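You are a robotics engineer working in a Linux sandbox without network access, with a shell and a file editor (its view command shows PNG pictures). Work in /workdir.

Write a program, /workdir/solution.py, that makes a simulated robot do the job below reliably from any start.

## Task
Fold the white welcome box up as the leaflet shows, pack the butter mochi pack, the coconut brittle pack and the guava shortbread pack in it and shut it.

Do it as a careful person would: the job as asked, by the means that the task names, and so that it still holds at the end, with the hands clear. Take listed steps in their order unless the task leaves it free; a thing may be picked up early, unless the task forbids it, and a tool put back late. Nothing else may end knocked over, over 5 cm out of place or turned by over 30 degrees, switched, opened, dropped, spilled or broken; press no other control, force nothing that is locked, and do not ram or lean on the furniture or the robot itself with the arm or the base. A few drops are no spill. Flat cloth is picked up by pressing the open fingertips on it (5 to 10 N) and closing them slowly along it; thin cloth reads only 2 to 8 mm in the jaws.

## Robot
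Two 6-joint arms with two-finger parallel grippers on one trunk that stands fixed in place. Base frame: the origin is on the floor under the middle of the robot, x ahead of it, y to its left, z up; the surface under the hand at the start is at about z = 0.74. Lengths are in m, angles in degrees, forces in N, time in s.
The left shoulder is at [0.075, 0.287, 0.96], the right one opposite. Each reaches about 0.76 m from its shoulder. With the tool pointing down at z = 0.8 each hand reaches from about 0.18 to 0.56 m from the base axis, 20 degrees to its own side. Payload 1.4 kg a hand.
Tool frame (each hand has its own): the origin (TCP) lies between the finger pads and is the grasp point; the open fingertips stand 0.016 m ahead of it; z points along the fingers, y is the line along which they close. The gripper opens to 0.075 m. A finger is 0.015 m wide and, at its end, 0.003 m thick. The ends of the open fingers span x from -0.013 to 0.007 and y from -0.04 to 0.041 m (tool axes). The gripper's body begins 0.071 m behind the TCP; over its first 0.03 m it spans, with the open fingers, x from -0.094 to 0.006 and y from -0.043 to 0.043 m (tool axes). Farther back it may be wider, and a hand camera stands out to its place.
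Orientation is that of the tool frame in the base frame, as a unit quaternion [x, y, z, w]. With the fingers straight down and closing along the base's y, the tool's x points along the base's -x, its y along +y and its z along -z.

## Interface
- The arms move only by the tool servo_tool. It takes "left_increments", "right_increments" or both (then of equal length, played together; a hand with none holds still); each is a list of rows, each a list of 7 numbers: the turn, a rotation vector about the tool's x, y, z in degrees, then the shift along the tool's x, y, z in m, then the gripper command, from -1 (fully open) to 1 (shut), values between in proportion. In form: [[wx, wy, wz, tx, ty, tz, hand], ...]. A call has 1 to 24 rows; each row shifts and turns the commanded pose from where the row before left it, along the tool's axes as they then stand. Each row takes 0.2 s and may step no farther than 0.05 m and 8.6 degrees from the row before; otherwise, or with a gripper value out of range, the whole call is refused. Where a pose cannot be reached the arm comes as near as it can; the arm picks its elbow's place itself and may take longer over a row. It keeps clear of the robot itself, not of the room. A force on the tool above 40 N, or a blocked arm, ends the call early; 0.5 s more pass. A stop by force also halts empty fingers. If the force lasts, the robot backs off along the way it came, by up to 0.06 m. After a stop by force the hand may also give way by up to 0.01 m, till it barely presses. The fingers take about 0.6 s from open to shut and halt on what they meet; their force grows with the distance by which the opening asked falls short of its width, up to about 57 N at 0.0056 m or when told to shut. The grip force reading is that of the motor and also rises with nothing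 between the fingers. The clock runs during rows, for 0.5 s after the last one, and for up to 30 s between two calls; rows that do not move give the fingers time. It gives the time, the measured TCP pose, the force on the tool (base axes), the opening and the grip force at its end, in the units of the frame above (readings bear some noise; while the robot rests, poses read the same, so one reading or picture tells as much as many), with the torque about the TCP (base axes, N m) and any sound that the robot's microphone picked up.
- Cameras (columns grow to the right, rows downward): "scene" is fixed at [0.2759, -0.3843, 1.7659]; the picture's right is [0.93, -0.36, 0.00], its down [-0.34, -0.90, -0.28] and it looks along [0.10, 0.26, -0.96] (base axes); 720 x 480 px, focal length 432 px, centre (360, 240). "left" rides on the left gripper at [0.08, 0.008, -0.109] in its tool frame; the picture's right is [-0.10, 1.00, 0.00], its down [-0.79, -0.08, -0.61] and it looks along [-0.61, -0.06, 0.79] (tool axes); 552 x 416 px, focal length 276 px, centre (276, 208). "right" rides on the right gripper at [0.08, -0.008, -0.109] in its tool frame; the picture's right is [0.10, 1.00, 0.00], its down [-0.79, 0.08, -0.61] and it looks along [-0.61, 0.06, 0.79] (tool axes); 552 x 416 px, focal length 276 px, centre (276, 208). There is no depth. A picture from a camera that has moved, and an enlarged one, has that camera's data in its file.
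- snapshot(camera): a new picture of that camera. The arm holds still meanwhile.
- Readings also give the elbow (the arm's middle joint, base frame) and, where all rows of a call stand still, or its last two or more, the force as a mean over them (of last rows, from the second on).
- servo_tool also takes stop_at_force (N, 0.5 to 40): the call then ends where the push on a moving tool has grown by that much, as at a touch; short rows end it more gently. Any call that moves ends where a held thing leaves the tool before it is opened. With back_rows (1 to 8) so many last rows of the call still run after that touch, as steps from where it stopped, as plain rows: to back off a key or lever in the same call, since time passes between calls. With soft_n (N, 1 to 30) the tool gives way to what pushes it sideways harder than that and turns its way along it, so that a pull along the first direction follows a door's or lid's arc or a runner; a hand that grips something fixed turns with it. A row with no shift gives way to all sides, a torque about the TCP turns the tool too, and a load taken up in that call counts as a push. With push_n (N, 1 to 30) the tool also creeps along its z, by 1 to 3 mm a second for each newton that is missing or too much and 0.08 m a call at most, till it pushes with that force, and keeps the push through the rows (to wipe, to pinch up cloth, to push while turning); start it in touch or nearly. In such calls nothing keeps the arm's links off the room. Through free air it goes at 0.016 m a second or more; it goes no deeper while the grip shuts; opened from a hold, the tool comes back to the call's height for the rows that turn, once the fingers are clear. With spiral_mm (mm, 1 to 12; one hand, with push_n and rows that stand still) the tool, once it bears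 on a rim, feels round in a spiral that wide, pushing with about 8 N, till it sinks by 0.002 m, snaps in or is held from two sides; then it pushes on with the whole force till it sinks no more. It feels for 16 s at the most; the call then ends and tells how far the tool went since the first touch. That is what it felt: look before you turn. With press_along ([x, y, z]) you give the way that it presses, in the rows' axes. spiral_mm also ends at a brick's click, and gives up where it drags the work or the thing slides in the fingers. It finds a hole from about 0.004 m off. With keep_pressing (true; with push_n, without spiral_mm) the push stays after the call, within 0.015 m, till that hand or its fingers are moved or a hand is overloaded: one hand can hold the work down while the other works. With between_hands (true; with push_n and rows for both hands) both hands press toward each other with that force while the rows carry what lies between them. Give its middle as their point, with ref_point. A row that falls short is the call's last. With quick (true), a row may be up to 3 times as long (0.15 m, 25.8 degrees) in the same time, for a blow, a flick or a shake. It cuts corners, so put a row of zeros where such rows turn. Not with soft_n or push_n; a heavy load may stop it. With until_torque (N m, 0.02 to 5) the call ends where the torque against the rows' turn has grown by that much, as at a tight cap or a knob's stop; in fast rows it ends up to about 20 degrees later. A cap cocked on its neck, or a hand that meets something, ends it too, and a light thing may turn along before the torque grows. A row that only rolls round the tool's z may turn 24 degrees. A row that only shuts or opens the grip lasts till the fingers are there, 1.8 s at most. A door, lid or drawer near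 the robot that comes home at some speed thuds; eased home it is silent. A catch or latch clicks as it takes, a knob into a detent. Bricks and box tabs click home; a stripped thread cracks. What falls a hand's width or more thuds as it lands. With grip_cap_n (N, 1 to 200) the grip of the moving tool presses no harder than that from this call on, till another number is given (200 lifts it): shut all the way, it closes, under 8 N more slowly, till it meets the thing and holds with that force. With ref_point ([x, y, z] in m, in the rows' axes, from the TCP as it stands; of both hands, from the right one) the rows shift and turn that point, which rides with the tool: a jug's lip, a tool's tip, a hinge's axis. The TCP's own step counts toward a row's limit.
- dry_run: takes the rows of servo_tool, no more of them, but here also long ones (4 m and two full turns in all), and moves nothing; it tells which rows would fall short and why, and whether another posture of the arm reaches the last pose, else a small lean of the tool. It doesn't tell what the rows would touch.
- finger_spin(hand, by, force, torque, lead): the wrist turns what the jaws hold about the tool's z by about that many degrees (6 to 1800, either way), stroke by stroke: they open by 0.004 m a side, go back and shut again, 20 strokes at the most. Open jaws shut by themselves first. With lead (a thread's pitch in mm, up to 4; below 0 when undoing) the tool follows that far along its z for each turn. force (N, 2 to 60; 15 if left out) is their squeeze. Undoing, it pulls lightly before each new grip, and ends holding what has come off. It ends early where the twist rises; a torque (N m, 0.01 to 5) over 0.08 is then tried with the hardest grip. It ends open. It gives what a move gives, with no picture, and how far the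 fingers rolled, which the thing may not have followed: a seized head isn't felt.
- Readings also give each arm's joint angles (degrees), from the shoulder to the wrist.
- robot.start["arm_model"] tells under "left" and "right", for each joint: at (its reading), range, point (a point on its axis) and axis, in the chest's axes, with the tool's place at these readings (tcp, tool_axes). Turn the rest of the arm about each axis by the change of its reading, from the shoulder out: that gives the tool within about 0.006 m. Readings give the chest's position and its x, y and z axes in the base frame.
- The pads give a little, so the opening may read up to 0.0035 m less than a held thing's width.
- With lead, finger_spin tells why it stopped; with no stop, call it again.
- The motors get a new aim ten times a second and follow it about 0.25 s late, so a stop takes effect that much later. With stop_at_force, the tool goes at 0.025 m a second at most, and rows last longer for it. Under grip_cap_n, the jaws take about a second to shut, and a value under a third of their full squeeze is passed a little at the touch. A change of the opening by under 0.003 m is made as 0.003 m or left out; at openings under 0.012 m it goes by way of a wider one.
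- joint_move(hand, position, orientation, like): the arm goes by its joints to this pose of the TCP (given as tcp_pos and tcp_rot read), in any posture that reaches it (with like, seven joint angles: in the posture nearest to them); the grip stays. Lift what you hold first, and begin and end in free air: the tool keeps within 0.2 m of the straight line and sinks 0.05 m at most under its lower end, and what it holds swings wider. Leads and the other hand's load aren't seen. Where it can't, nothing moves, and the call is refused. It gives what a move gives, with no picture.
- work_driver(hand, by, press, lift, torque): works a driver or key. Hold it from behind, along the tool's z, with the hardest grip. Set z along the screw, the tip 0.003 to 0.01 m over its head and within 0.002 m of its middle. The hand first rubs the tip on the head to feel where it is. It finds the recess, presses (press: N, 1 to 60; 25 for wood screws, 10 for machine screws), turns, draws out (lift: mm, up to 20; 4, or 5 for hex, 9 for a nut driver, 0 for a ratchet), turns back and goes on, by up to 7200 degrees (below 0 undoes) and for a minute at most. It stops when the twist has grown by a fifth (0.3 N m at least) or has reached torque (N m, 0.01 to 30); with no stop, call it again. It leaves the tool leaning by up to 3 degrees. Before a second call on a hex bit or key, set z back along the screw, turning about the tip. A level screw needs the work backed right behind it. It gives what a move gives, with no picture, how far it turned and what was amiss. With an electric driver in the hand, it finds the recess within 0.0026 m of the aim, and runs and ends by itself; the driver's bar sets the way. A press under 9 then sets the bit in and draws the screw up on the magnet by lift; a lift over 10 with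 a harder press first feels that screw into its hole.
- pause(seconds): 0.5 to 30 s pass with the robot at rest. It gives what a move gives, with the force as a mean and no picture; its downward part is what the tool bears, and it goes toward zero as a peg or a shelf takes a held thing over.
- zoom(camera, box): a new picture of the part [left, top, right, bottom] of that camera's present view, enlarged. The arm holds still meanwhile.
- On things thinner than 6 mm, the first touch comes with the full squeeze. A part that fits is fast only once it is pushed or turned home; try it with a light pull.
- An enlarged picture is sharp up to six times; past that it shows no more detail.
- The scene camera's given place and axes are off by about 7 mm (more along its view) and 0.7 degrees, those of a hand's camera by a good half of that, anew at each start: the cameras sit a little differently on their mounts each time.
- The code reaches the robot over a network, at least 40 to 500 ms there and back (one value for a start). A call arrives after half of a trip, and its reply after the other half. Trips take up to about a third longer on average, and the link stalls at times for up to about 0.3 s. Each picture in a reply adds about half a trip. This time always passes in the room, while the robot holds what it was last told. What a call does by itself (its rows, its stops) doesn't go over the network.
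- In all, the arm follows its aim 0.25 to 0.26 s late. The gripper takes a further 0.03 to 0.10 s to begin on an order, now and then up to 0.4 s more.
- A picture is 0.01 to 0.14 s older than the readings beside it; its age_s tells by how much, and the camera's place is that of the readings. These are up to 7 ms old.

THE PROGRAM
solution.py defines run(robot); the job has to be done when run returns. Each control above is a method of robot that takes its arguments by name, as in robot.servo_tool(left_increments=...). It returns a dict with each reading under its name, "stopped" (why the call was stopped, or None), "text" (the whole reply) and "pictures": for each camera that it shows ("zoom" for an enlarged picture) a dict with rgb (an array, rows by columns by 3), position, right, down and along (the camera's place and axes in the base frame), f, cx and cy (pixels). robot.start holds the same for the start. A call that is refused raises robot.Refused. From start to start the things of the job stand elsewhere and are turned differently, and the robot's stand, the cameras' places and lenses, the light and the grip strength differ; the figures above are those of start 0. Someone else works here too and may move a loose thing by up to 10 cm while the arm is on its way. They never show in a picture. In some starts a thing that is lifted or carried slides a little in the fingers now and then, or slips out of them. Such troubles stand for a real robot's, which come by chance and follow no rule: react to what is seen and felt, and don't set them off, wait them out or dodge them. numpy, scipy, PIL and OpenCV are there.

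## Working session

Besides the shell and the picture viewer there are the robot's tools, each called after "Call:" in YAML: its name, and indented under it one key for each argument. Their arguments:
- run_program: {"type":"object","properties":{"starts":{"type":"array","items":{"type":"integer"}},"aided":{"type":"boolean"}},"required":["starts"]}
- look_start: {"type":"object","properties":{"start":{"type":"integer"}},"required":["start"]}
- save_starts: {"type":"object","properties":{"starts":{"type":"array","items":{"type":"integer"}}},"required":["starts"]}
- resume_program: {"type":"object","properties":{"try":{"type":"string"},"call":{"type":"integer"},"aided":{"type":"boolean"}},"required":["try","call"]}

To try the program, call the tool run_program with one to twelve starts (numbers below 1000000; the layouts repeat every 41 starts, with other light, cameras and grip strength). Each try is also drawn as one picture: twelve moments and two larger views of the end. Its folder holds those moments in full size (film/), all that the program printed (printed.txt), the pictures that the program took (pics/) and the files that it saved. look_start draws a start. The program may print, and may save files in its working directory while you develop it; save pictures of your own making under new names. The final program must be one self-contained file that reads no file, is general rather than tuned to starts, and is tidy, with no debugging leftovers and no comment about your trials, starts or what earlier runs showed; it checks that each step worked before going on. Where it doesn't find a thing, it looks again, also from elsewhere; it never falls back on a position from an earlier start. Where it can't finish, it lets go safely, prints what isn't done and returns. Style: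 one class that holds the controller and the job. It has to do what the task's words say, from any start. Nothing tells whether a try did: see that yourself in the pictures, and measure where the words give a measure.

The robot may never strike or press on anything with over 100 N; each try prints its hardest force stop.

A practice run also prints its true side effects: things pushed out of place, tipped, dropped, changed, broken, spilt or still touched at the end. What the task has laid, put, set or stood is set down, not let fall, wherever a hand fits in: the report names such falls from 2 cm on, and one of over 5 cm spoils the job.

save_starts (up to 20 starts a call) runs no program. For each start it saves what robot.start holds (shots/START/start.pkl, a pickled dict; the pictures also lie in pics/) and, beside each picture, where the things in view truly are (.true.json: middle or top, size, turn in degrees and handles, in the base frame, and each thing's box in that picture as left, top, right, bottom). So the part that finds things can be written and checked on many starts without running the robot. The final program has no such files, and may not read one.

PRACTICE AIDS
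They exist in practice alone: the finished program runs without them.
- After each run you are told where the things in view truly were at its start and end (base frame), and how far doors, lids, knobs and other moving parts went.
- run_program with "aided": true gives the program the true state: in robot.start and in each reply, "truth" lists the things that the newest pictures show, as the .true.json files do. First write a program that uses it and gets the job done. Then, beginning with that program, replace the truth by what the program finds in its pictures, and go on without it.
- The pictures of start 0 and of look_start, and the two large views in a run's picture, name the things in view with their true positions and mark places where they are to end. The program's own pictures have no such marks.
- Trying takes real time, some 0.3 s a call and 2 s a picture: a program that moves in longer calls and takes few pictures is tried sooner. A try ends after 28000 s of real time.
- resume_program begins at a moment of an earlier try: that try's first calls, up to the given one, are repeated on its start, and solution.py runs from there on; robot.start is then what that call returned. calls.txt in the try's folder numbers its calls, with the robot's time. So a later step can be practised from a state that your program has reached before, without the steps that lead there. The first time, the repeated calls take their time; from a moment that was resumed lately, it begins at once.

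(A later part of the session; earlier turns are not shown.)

```bash
cd /workdir/dev; wc -l eyes.py arms.py box.py; cat box.py
```

```text
  391 eyes.py
  522 arms.py
  839 box.py
 1752 total
from arms import *


def finger_points():
    """Points on the two shut fingers, in the tool's axes, from the middle of their tips."""
    back = np.arange(0, 0.07, 0.002)
    return np.array([(x, side * (0.003 + 0.21 * b), -b) for b in back
                     for x in (0.007, -0.008 - 0.7 * b) for side in (-1, 1)])


def gripper_points(pose, opening):
    """Points (mm) on the gripper and its camera at this pose."""
    fingers = [(x, side * (opening / 2 + 3 + 0.21 * b), -b) for b in range(0, 90, 3)
               for x in np.linspace(7, -10 - 0.9 * b, 5) for side in (-1, 1)]
    camera = [(x, y, -112) for x in range(40, 101, 5) for y in (-22, 22)]
    return (pose[0] + pose[1][:, 2] * TIP) / MM + np.array(fingers + camera) @ pose[1].T


def pack_pose(place, grip, up=0.0):
    """The tool's pose for a pack at this place; the grip is its pitch, its lean and its shift along the pack."""
    pitch, lean, shift = grip
    axes = turn(UP, place[2])
    rot = axes @ spin([lean, 0, 0]) @ spin([0, pitch, 0]) @ frame(-UP, np.array([1.0, 0, 0]))
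    height = max(7, 3 + 30 * abs(sin(lean))) + 7 * abs(sin(pitch)) + up
    return (np.r_[place[:2], height] + axes @ [shift, 0, 0]) * MM + UP * TABLE - rot[:, 2] * TIP, rot


def vantages(name):
    """Two spots from which a crease's angle shows well: over it, and well inside it."""
    _, (_, y), (across, along), _ = CREASES[name]
    if across:
        return [(across * x, min(y + 85, 250), 90) for x in (95, -38)]
    return [(0, y - along * inside, 0) for inside in (15, 130)]


class Box(Arms):
    def pinch(self, name, over, dwell, bias, standing):
        """Pins a panel's parent with one finger and works the panel up with the other.

        A low panel is taken by its free edge and rocked up; one that stands is folded over and held there.
        On a flat one both fingers must touch down, one on the card and one on the desk: the bias tilts the hand.
        Gives how much nearer to the crease than it was set down the pinning finger came as the jaws closed."""
        hand = "right"
        _, point, outward, depth = CREASES[name]
        angle = self.angle(name)
        flat, low = angle < 9, not standing
        inset = min(66.5 - depth * max(cos(max(angle - 8, 0)), 0), depth + 8)
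        level = bias - np.degrees(CARD / 75) if flat else 0
        slid = lost = 0.0

        def pose(lean, width, pitch, side, up=0.0):
            inward = -self.along(*outward)
            axis = np.cross(UP, inward)
            rot = turn(axis, lean) @ turn(inward, pitch) @ frame(-UP, side * axis)
            middle = self.at(*point, CARD + up) + (inward * (inset + slid) - turn(axis, lean) @ inward * width / 2) * MM
            return middle - rot @ [0.007 if side * pitch < 0 else -0.008 if pitch else 0, 0, TIP], rot

        def scope(grip):
            """A grip's merit, and the steepest lean that the arm reaches with it."""
            q, spare = self.inverse(hand, *pose(level, 75, *grip, 15))
            for lean in range(26 if flat else 38 if low else 44, 19, -3):
                leant = pose(lean, depth, *grip)
                brushes = "wing" in name and self.spacing(["lid flap"], gripper_points(leant, depth)) < 12
                if self.inverse(hand, *leant, q)[1] > 6 and not brushes:
                    break
            return lean - abs(grip[0]) * (0.8 if flat else 0.2) + 5 * min(spare, 4) + spare / 50, lean, grip

        pitches = (0, 8, -8, 16, -16) if flat else (0, 12, -12, 24, -24)
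        _, steepest, grip = max(map(scope, itertools.product(pitches, (1, -1))))
        self.approach(hand, lambda: pose(level, 75, *grip, 4), 75)
        self.touch(hand)
        load, inward, whole = 25, -self.along(*outward), True
        pivot = self.at(*point, CARD) + inward * inset * MM
        up = self.slack(hand, *pose(level, 75, *grip), pivot) / MM
        self.note(name, grip, "ease %d up %.1f" % (steepest, up))

        def pressed(lean, width, shove=0.0, short=0.0):
            """The tool leant about its pinned finger, with the jaws told to close this much past the width."""
            push = shove * inward - load * UP
            return (*self.bearing(hand, *pose(lean, width, *grip, up), push, pivot + inward * slid * MM), width - short)

        def press(*step, gain=0.15, **options):
            """Makes a step, unless one was stopped, and trims the load; gives the pinned fingertip's inward place."""
            nonlocal up, whole
            if whole:
                whole = self.move(hand, [pressed(*step)], **options)
                up = np.clip(up - gain * (load - self.force(hand)[2]), -10, 14)
                self.trace(name, step[0])
            return self.pose(hand)[0] @ inward / MM + self.width(hand) / 2

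        for count in (4, 1):
            first = press(level, 75, gain=0.3, count=count, grip_cap_n=200)
        if low:
            lean = level
            for _ in range(10):
                before = self.width(hand)
                last = press(lean, before - 2, 0, 8, count=2, grip_cap_n=10 if flat else 14)
                if before - self.width(hand) < 1:
                    if before < depth + inset + 2.5 or not flat:
                        break
                    lean += 0.8
            load = 28.5 + 3.5 * inward @ unit((pivot - self.shoulder(hand)) * [1, 1, 0])
            if flat:
                press(lean, self.width(hand), 0, 8, count=2)
                last = press(lean, self.width(hand), 3, 8, count=3, grip_cap_n=22)
            pinned = self.width(hand) - depth * cos(angle)
            slid, lost = last - first, inset - pinned
            self.note("slid %.0f lost %.0f" % (slid, lost))
            for more in np.linspace(0, steepest - level, 2 + steepest // 5)[1:] if lost < 20 else []:
                rise = min(depth * sin(angle) + pinned * sin(more), depth)
                lean, width = level + more, pinned * cos(more) + np.sqrt(depth ** 2 - rise ** 2) - more / 9
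                short = min(8, width - pinned * sin(over - 17) / sin(over - 17 - more))
                press(lean, width, 5, short, grip_cap_n=22 if flat and more < 16 else 15)
        else:
            for bend in np.linspace(30, over, int(over / 11)):
                x, z = max(0.75 * depth * cos(bend) + inset, 9), 0.75 * depth * sin(bend) - CARD
                lean = np.clip(np.degrees(np.arctan2(z, x)), 0, steepest)
                shove = np.interp(bend, (50, 110, 150, 175), (0, 9, 9, 5))
                press(lean, x / cos(lean), shove, gain=0.22, count=2, grip_cap_n=30)
        if whole:
            self.wait(4 if low else dwell)
            self.trace(name, 99)
            load = 16
            widths = np.linspace(self.width(hand), 75, 11)[1:]
            self.move(hand, [pressed(lean, width, 2) for width in widths], grip_cap_n=200)
        self.unpin(hand)
        most = 0.66 * over + 8 if whole else 0.55 * over
        self.measure(hand, vantages(name), {name: (max(int(angle) - 12, -2), int(most), 2)})
        print()
        return lost

    def unpin(self, hand):
        """Eases a leaning hand off the card and opens it away from its lower finger, then raises it."""
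        (p, rot), first = self.pose(hand), self.width(hand)
        if first < 70:
            across = rot[:, 1] * np.sign(rot[2, 1])
            self.move(hand, [(p + (3 * UP + across * (width - first) / 2) * MM, rot, width)
                             for width in np.linspace(first, 75, 8)], grip_cap_n=200)
        self.lift(hand, 20)

    def crease(self, name, x, over, dwell, rest):
        """With the box at this x, folds a panel up from the desk and bends it over, so that it stays standing.

        A pinning finger that slides bears too little of the load; jaws that close on nothing were tilted too far."""
        bias, stalled = -0.5, False
        for _ in range(20):
            before = self.angle(name)
            flat = before < 9
            self.station(x, 12 if flat else 25)
            lost = self.pinch(name, over, dwell, bias, before > (32 if stalled else 44))
            if self.angle(name) > rest:
                return
            stalled = not stalled and self.angle(name) < before + 5
            rest -= self.angle(name) > rest - 5
            bias += flat * (-1.3 if lost > 30 else np.clip((lost - 5) / 8, -0.6, 1))
        raise RuntimeError("the %s would not fold up" % name)

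    def station(self, x, within=10):
        """Brings the box to this x in its row, square to the robot as soon as it has a wall to be moved by."""
        centre = np.array([x, self.row])
        if self.angle("right side") > 55:
            self.carry(centre, 180, within)
        else:
            self.slide(centre, max(within, 13))

    def slide(self, centre, within):
        """Slides the flat blank over the table with two fingertips pressed on its base."""
        hand = "right"
        for _ in range(3):
            if np.linalg.norm(centre - self.shape[:2] * MM) < within * MM:
                return
            self.approach(hand, lambda: (self.at(25, 0, 8) + UP * TIP, frame(-UP, self.along(1, 0))), 75)
            self.touch(hand)
            p, rot = self.pose(hand)
            way = np.r_[centre - self.shape[:2] * MM, 0]
            length = np.linalg.norm(way) / MM
            twist = np.clip(wrap(180 - self.shape[2]), -0.3 * length, 0.3 * length)
            up = self.slack(hand, p, rot)
            for s in np.linspace(0, 1.05, 3 + int(length / 12)):
                push = min(9, s * length) * unit(way) - 18 * UP
                self.move(hand, [self.bearing(hand, p + way * s + UP * up, turn(UP, twist * s) @ rot, push)], count=2)
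                up -= 0.2 * MM * (18 - self.force(hand)[2])
                self.note("%.0f/%.0f" % (np.linalg.norm(self.force(hand)[:2]), self.force(hand)[2]))
            self.trace("right side", 0)
            self.shape[:3] += *(self.pose(hand)[0] - p)[:2] / MM, twist / 2
            self.lift(hand, 80)
            self.look(hand)

    def carry(self, centre, yaw, within):
        """Moves the box over the table by the side wall that faces the robot."""
        hand = "right"

        def poses(side):
            way, twist = np.r_[centre - self.shape[:2] * MM, 0], wrap(yaw - self.shape[2])
            p, middle = self.at(88.5, 0, 18) + UP * TIP, self.at(0, 0)
            return [(middle + way * s + turn(UP, twist * s) @ (p - middle),
                     turn(UP, twist * s) @ frame(-UP, self.along(0, side))) for s in np.linspace(0, 1, 6)]

        for _ in range(3):
            if np.linalg.norm(centre / MM - self.shape[:2]) < within and abs(wrap(yaw - self.shape[2])) < within / 2:
                return
            side = max((1, -1), key=lambda side: self.room(hand, poses(side)))
            self.approach(hand, lambda: (poses(side)[0][0] + self.along(1, 0) * 6 * MM, poses(side)[0][1]), 40)
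            self.move(hand, [(*poses(side)[0], 0)], count=6, grip_cap_n=25)
            if self.width(hand) > 1:
                self.move(hand, poses(side), step=0.012, sweep=4)
                self.follow(hand, poses(side)[-1:], tries=3, sink=0)
                self.shape[:3] = *centre / MM, yaw
            self.jaws(hand, 30, count=2, grip_cap_n=200)
            self.lift(hand, 50)
            self.measure(hand, vantages("right side")[1:], {"right side": (50, 104, 2)})

    def apart(self, hand, poses, least):
        """An orientation, leaning away from the other hand, with which all of poses(orientation) are in reach."""
        side = 1 if hand == "right" else -1
        away = unit((poses(np.eye(3))[0][0] - self.shoulder(hand)) * [1, 1, 0])
        best = -np.inf, None
        for more in range(0, 56, 4):
            rot = frame(self.along(0, side) * -np.tan(np.radians(least)) + away * np.tan(np.radians(more)) - UP,
                        self.along(1, 0))
            way = poses(rot)
            spare = self.room(hand, [(way[0][0] + UP * 45 * MM, way[0][1])] + way)
            if spare > best[0]:
                best = spare + 1, rot
            if spare > 8:
                break
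        return best[1]

    def hold(self, hand, x, y):
        """Pins the base to the table with the shut fingers."""
        def pose(rot):
            return self.at(x, y, CARD + 5) - rot[:, 2] * TIP, rot

        rot = self.apart(hand, lambda rot: [pose(rot)], 18)
        self.approach(hand, lambda: pose(rot), 0)
        self.touch(hand)
        self.bear_down(hand)
        self.trace("right side", 0, hand)

    def withdraw(self, hand):
        """Takes a hand up and out of the other one's way."""
        if self.pose(hand)[0][2] < 0.86:
            self.lift(hand, 70)
        p = self.at(40, 230 if hand == "right" else -320, 200)
        self.hover(hand, p, frame(-UP, self.along(1, 0)), self.opening[hand])

    def bend_over(self, name, over, lower):
        """Pushes a standing side over and down with the shut right fingers, so that it springs back to square."""
        hand, first, depth = "right", min(self.angle(name) - 8, 80), CREASES[name][3]

        def pose(angle, rot, clear=0.0):
            hinge, out, _, normal = self.panel(name, angle)
            radius, points = depth - np.interp(angle, (70, 135), (18, 12 + lower)), finger_points() @ rot.T
            points = points[points @ out < (depth + 1 - radius) * MM + max(0, np.min(points @ out))]
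            tip = hinge + (self.along(0, 1) * 50 + out * radius - normal * (CARD / 2 + clear)) * MM
            return tip - normal * np.max(points @ normal) - rot[:, 2] * TIP, rot

        angles = np.linspace(first, 135, 6)[1:]
        rot = self.apart(hand, lambda rot: [pose(first, rot, 7)] + [pose(a, rot) for a in angles], 10)
        self.approach(hand, lambda: pose(first, rot, 7), 0)
        self.follow(hand, [pose(a, rot) for a in angles])
        lead = 0.0
        for angle, push in np.linspace((135, 6), (over, 22), 8)[1:]:
            _, out, _, normal = self.panel(name, angle)
            p, lateral = pose(angle, rot)[0], min(push + 2, 18)
            self.move(hand, [self.bearing(hand, p + out * lead, rot, normal * [lateral, lateral, push])], count=2)
            lead = np.clip(lead + 0.5 * (p - self.pose(hand)[0]) @ out, -8 * MM, 8 * MM)
            self.trace(name, angle)
            self.note("%.0f" % (lead / MM))
        self.wait(4)
        self.move(hand, [pose(a, rot, 4) for a in (135, 110, 92)], count=2)
        self.lift(hand)
        front, back = (ear for ear in CREASES if CREASES[ear][0] == name)
        self.measure(hand, vantages(name), {name: (64, 108, 2), back: (-60, 10, 4)})
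        self.shape = self.bent({front: self.angle(back)})
        print()

    def fold_ear(self, name, hand, dwell):
        """Sweeps an ear in and far past square with the shut fingers, while the other hand holds the base.

        The fingers push low and rise as they go, or the ear's corner would dig into the card below."""
        wall, (side, end), _, length = CREASES[name]
< truncated lines 288-566 >
...2 else []), (0, 180)):
                twist = (goal[2] - start[2] + 90) % 180 - 90
                end = np.r_[goal[:2], start[2] + twist - around * np.sign(twist)]
                last = pack_pose(end, grip, CARD)
                total = cost + 0.8 * max(0, 6 - free) + abs(end - start)[2] / 180 + rank / 6
                if (total < best[0] and self.room(hand, [last]) > 4 and self.clearance(name, last, width + 2) > 1
                        and self.room(hand, [first, *self.pack_way(start, end, grip), last]) > 3):
                    best = total, (hand, grip, start, end, opening)
        return best[1]

    def plan(self, name, hands=HANDS):
        """A route for a pack: into the box, or else to the free strip before it, which both hands reach."""
        stages = []
        for y, x in itertools.product((-150, -136, -200), (0, -50, 50, -100)):
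            stage = np.r_[self.at(x, y)[:2] / MM, self.shape[2]]
            rim = np.linspace(*pack_corners(name, stage)[[[0, 3], [1, 2]], :2], 9).reshape(-1, 2)
            gaps = [outside(pack_corners(other, self.places[other])[:4, :2], rim).min() for other in set(PACKS) - {name}]
            if min(gaps) > 14 and np.linalg.norm(self.places[name][:2] - stage[:2]) > 25:
                stages.append(stage)
        ways = [(hand, self.slot(name)[:1], (0, 10, -10, 20)) for hand in reversed(hands)]
        ways += [(hand, stages, (0, 12, -12, 24, -24, 34, 44), (0, 10, -10), (0, 22, -22)) for hand in hands]
        return next(filter(None, (self.route(name, *way) for way in ways)), None)

    def floor(self, name):
        """How high over the desk a pack lies (mm)."""
        return CARD * (np.abs(self.footprint(name).mean(0)).max() < 80)

    def transfer(self, name, hand, grip, start, end, opening):
        """Takes a pack with a light grip and sets it down at the end of its route."""
        width = PACKS[name][0][0]
        self.travel(hand, *pack_pose(start, grip, 34 + 8 * self.floor(name)), opening)
        self.follow(hand, [pack_pose(start, grip, self.floor(name) + up) for up in (28, 22, 10, 0)])
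        self.move(hand, [(*self.command[hand], 0)], count=8, grip_cap_n=5)
        self.note("held %.1f" % self.width(hand), self.reading[hand + "_grip_force"])
        if abs(self.width(hand) - width) < 6 and self.move(hand, self.pack_way(start, end, grip), step=0.015, sweep=5):
            ends = [end]
            if np.linalg.norm(end[:2] - self.shape[:2]) < 90:
                self.glance(hand)
                ends = [np.r_[place[:2], end[2] + (place[2] - end[2] + 90) % 180 - 90] for place in self.slot(name)]
            way = [(ends[0], up) for up in (66, 45, 28)] * (len(ends) - 1) + [(ends[0], 12), (ends[-1], 6)]
            self.follow(hand, [pack_pose(place, grip, up) for place, up in way], tries=2)
            self.follow(hand, [pack_pose(ends[-1], grip, 2 * (len(ends) - 1) - 0.5)], tries=2)
            self.note("w %.1f F %.0f" % (self.width(hand), self.force(hand)[2]))
            self.places[name] = ends[-1]
        self.jaws(hand, min(75, max(self.width(hand), width) + 7), count=4)
        self.lift(hand, 70)

    def find(self, hand, name, rot):
        """Looks for a pack from over its last place, or from as near as the upright hand comes; else all around."""
        out = np.r_[self.places[name][:2] * MM, 0] - self.shoulder(hand)
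        short = max(0, np.linalg.norm(out) - 0.47)
        spot = self.shoulder(hand) + out - unit(out) * short + UP * (0.865 + short / 2)
        self.hover(hand, spot, frame(-UP, -out if short > 0.05 else rot[:, 0]), 75)
        view = self.view(hand)
        if np.linalg.norm(self.places[name][:2] - self.shape[:2]) < 90:
            self.glance(hand)
        if name not in self.spot_packs(view):
            self.aside("right")
            self.survey([name])

    def pack(self):
        """Puts the packs in the box in their order; one that blocks the way goes first."""
        self.station(0.43, 15)
        self.park("right")
        self.survey(PACKS)
        for _ in range(24):
            left = [name for name in PACKS if not self.stowed(name)]
            name, plan = next(((name, plan) for name in left for plan in [self.plan(name)] if plan), (None, None))
            if not plan:
                break
            hand, grip, start = plan[:3]
            self.note(name, hand, grip, start, plan[3])
            self.aside("left" if hand == "right" else "right")
            self.find(hand, name, pack_pose(start, grip)[1])
            plan = self.plan(name, [hand])
            if plan and np.linalg.norm(self.places[name][:2] - start[:2]) < 30:
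                self.transfer(name, *plan)
                self.find(hand, name, self.command[hand][1])
                self.note(self.footprint(name).mean(0))
                print()
        if left:
            raise RuntimeError("the %s could not be packed" % " and the ".join(left))

    def aside(self, hand):
        """Parks a hand unless it is far from the box and the packs."""
        if self.pose(hand)[0][1] * (1 if hand == "left" else -1) < 0.36:
            self.park(hand)

    # ---------------------------------------------------------------- shutting

    def fold_flap(self):
        self.row = np.clip(-0.08, self.shape[1] * MM + 0.05, self.shape[1] * MM + 0.12)
        self.aside("left")
        self.crease("lid flap", 0.41, 115, 4, 56)

    def fold_wings(self):
        self.crease("left lid wing", 0.41, 164, 3, 92)
        self.crease("right lid wing", max(0.445, self.inboard - 0.01), 164, 3, 92)
        self.measure("right", vantages("lid flap"), {"lid flap": (10, 84, 2)})
        if self.angle("lid flap") < 50:
            self.crease("lid flap", 0.43, 115, 4, 56)

    def lid_point(self, wall, lid, x, s, out):
        """A point s from the lid's crease and so far out from its inner face, at these angles."""
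        rot, shift = (part[PANELS.index("lid")] for part in layout(self.bent({"back wall": wall, "lid": lid})))
        return (rot @ [x, CREASES["lid"][1][1] + s, CARD / 2 + out] + shift) * MM

    def measure_lid(self):
        """Gives the sum of the back wall's and the lid's angles: 180 when the box is shut.

        A shut lid's rims lie on the tray's, so it is the packs that tell whether the box is open."""
        self.hover("right", self.at(40, -10, 290), frame(-UP, self.along(1, 0)), 75, 0.99)
        view = self.look("right", "back wall")
        shares = [share for place, share in (find_pack(view, name) for name in PACKS)
                  if share and np.linalg.norm(place[:2] - self.shape[:2]) < 100]
        if sum(shares) > 1.5 or self.angle("back wall") < 60:
            self.shape = self.bent({"back wall": min(self.angle("back wall"), 46), "lid": min(self.angle("lid"), 54)})
            self.measure("right", [(50, 30, 0), (50, 190, 0)], {"back wall": (0, 72, 4), "lid": (0, 64, 2)}, 290)
        else:
            self.measure("right", [(20, 130, 0), (50, 165, 0)], {"lid": (24, 100, 1)}, 165, -35)
        return self.angle("back wall") + self.angle("lid")

    def steady(self):
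        """Sets the shut left fingers against the front wall, so that the box cannot slide while the lid goes up."""
        rows = [(-18, 35, 40, 0), (-10, 25, 40, 0), (-3, 25, 40, 0)]
        self.approach("left", lambda: self.front_way(rows)[0], 0)
        self.follow("left", self.front_way(rows)[1:])

    def raise_lid(self):
        """Stands the back wall and the lid up by the near wing, which swivels in the fingers, till they stay raised."""
        hand = "right"

        def pose(wall, lean, tilt):
            swivel = turn(self.along(1, 0), lean * wall / 85 - wall) @ frame(-UP, self.along(0, 1))
            return self.lid_point(wall, 0, 79, 105, 28), turn(self.along(1, 0), wall) @ turn(self.along(0, 1), tilt) @ swivel

        grips = [(lean, -7) for lean in range(55, 20, -5)] + [(25, 0), (25, 5), (20, 5)]
        for _ in range(3):
            first, angles = self.angle("back wall"), np.linspace(self.angle("back wall"), 85, 7)
            grip = next((grip for grip in grips if self.room(hand, [pose(a, *grip) for a in angles]) > 6), grips[-1])
            self.note("grip", grip)
            self.approach(hand, lambda: pose(first, *grip), 36, 0.87)
            self.jaws(hand, 0, count=5, grip_cap_n=14)
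            if self.width(hand) > 1:
                self.follow(hand, [pose(a, *grip) for a in angles[1:]])
                self.wait(4)
                self.follow(hand, [pose(a, *grip) for a in (65, 45)])
            self.jaws(hand, 36, count=3, grip_cap_n=200)
            p, rot = self.command[hand]
            self.move(hand, [(p - rot[:, 2] * 50 * MM, rot)])
            if self.measure_lid() > 25:
                return
        raise RuntimeError("the lid would not stay raised")

    def lid_pose(self, wall, lid, clear=0.0):
        """The right tool with its shut fingers on the lid's outer face."""
        total = wall + lid
        lean = np.interp(total, (15, 50, 90, 160), (-43, -37, -25, -28))
        rot = turn(self.along(1, 0), lean) @ frame(-UP, self.along(1, 0))
        s = np.interp(total, (15, 45, 90, 150), (150, 140, 120, 95))
        hinge = self.lid_point(wall, lid, 0, 0, 0)
        out, normal = unit(self.lid_point(wall, lid, 0, 1, 0) - hinge), unit(self.lid_point(wall, lid, 0, 0, 1) - hinge)
        rot = self.eased("right", hinge + out * s * MM + UP * 0.03, rot)
        near = finger_points() @ rot.T
        near = near[near @ out < (174 - s) * MM + max(0, np.min(near @ out))]
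        tip = hinge + out * s * MM - normal * ((CARD / 2 + clear) * MM + np.max(near @ normal))
        return tip - rot[:, 2] * TIP, rot

    def swing_lid(self):
        """Goes under the raised lid with the right fingers and pushes it over, till it stands ajar over the box."""
        hand, wall, lid = "right", self.angle("back wall"), self.angle("lid")
        p, rot = self.lid_pose(wall, lid, 10)
        self.travel(hand, p + self.along(0, 1) * 42 * MM, rot, 0, max(0.91, self.lid_point(wall, lid, 0, 173, 0)[2] + 0.05))
        self.follow(hand, [(p, rot)])
        way = [self.lid_pose(*angles) for angles in np.linspace((wall, lid), (90, max(lid, 30)), 8)]
        way += [self.lid_pose(90, angle) for angle in (40, 50, 58, 66) if angle > lid]
        self.shape = self.bent({"back wall": 90, "lid": 66})
        return self.follow(hand, way, most=18)

    def tuck_way(self, rows):
        """The left tool's poses for rows of: the outer fingertip's y and z, the inner one's y, and the lid's slope."""
        def pose(y, z, inner, slope, pitch):
            top = 51.2 + (91.5 - inner) * np.tan(np.radians(slope))
            lean, width = np.degrees(np.arctan2(top - z, inner - y)), np.hypot(top - z, inner - y)
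            return self.front_pose(inner + 91.5, top + 7.5 * sin(pitch), lean, width, pitch)

        for pitch in range(0, 44, 4):
            way = [pose(*row, pitch) for row in rows]
            if self.room("left", way) > 7:
                break
        return way

    def tuck(self):
        """One left finger holds the lid down while the other tucks the flap in; the right fingers back the box up."""
        rows = [(-190, 122, -122, 24), (-119, 120, -51, 33), (-118, 104, -48, 26), (-112, 92, -45, 20),
                (-94, 83, -40, 19), (-84, 76, -34, 18.5), (-74, 72, -28, 18), (-67, 68, -22, 17),
                (-70, 62, -20, 13), (-77, 59, -22, 9), (-88, 60, -26, 4), (-100, 57, -31, 0)]
        p, rot = self.pose("left")
        self.move("left", [(p + UP * 2 * MM, rot), (p - rot[:, 2] * 60 * MM, rot)], count=2)
        self.travel("left", *self.tuck_way(rows)[0], 0.88)
        self.glance("left", "back wall")
        way = self.tuck_way(rows)
        self.follow("left", way[1:4])
        self.state()
        p, rot = self.pose("right")
        self.move("right", [(p + UP * 25 * MM, rot), (p + UP * 25 * MM + self.along(0, 1) * 0.1, rot)])
        rot = self.eased("right", self.at(0, 100, 80), turn(self.along(1, 0), -35) @ frame(-UP, self.along(1, 0)))
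        behind = (125, 60), (118, 38), (104, 38), (95, 38)
        self.follow("right", [(self.at(0, y, z) - rot[:, 2] * TIP, rot) for y, z in behind])
        self.state()
        if self.follow("left", way[4:8], tries=2, most=16) and self.follow("left", way[8:], most=20):
            self.wait(8)
        self.state()

    def press_lid(self):
        """Presses a lid that stands a little ajar right down."""
        def way(rot):
            return [(self.at(0, -60, z) - rot[:, 2] * TIP, rot) for z in (100, 85, 70, 60, 54, 50, 47)]

        rot = self.apart("left", way, 5)
        self.approach("left", lambda: way(rot)[0], 0, 0.87)
        self.follow("left", way(rot)[1:], most=16)
        self.wait(8)

    def shut(self):
        """Raises the lid, swings it over and tucks it in, till it stays shut with the hands clear."""
        total = presses = 0
        self.station(0.43, 25)
        for _ in range(10):
            if total > 155:
                presses += 1
                self.press_lid()
            else:
                self.steady()
                if total <= 25:
                    self.raise_lid()
                if self.swing_lid():
                    self.tuck()
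            self.lift("left", 70)
            self.park("left", 0.88)
            if total <= 155:
                self.shift("right", self.along(0, 1) * 35 * MM)
                self.lift("right", 80)
            self.park("right", 0.88)
            self.shape = self.bent({"back wall": 88, "lid": 92, "lid flap": 88})
            self.wait(10)
            total = self.measure_lid()
            self.state()
            if total > 178.5 - min(presses, 4):
                self.park("right", 0.95)
                return
            self.shape = self.bent({"lid flap": 70})
        raise RuntimeError("the lid would not stay shut")

    # ---------------------------------------------------------------- the job

    def let_go(self):
        """Opens both hands a little where they are and takes them away."""
        for hand in HANDS:
            self.tare(hand)
            self.jaws(hand, self.width(hand) + 10, count=4)
            self.lift(hand, 80)
        for hand in HANDS:
            self.park(hand, 0.9)

    def work(self):
        stages = {"folding the box up": (self.get_bearings, self.fold_sides, self.square_sides, self.fold_ears,
                                         self.reach_under, self.roll_front),
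                  "packing it": (self.pack,),
                  "shutting it": (self.fold_flap, self.fold_wings, self.shut)}
        for done, steps in enumerate(stages.values()):
            try:
                for step in steps:
                    step()
            except (RuntimeError, self.robot.Refused) as trouble:
                print("Not done: %s (%s)." % (", ".join(list(stages)[done:]), trouble))
                self.let_go()
                return
        print("The box is folded, packed and shut.")
```

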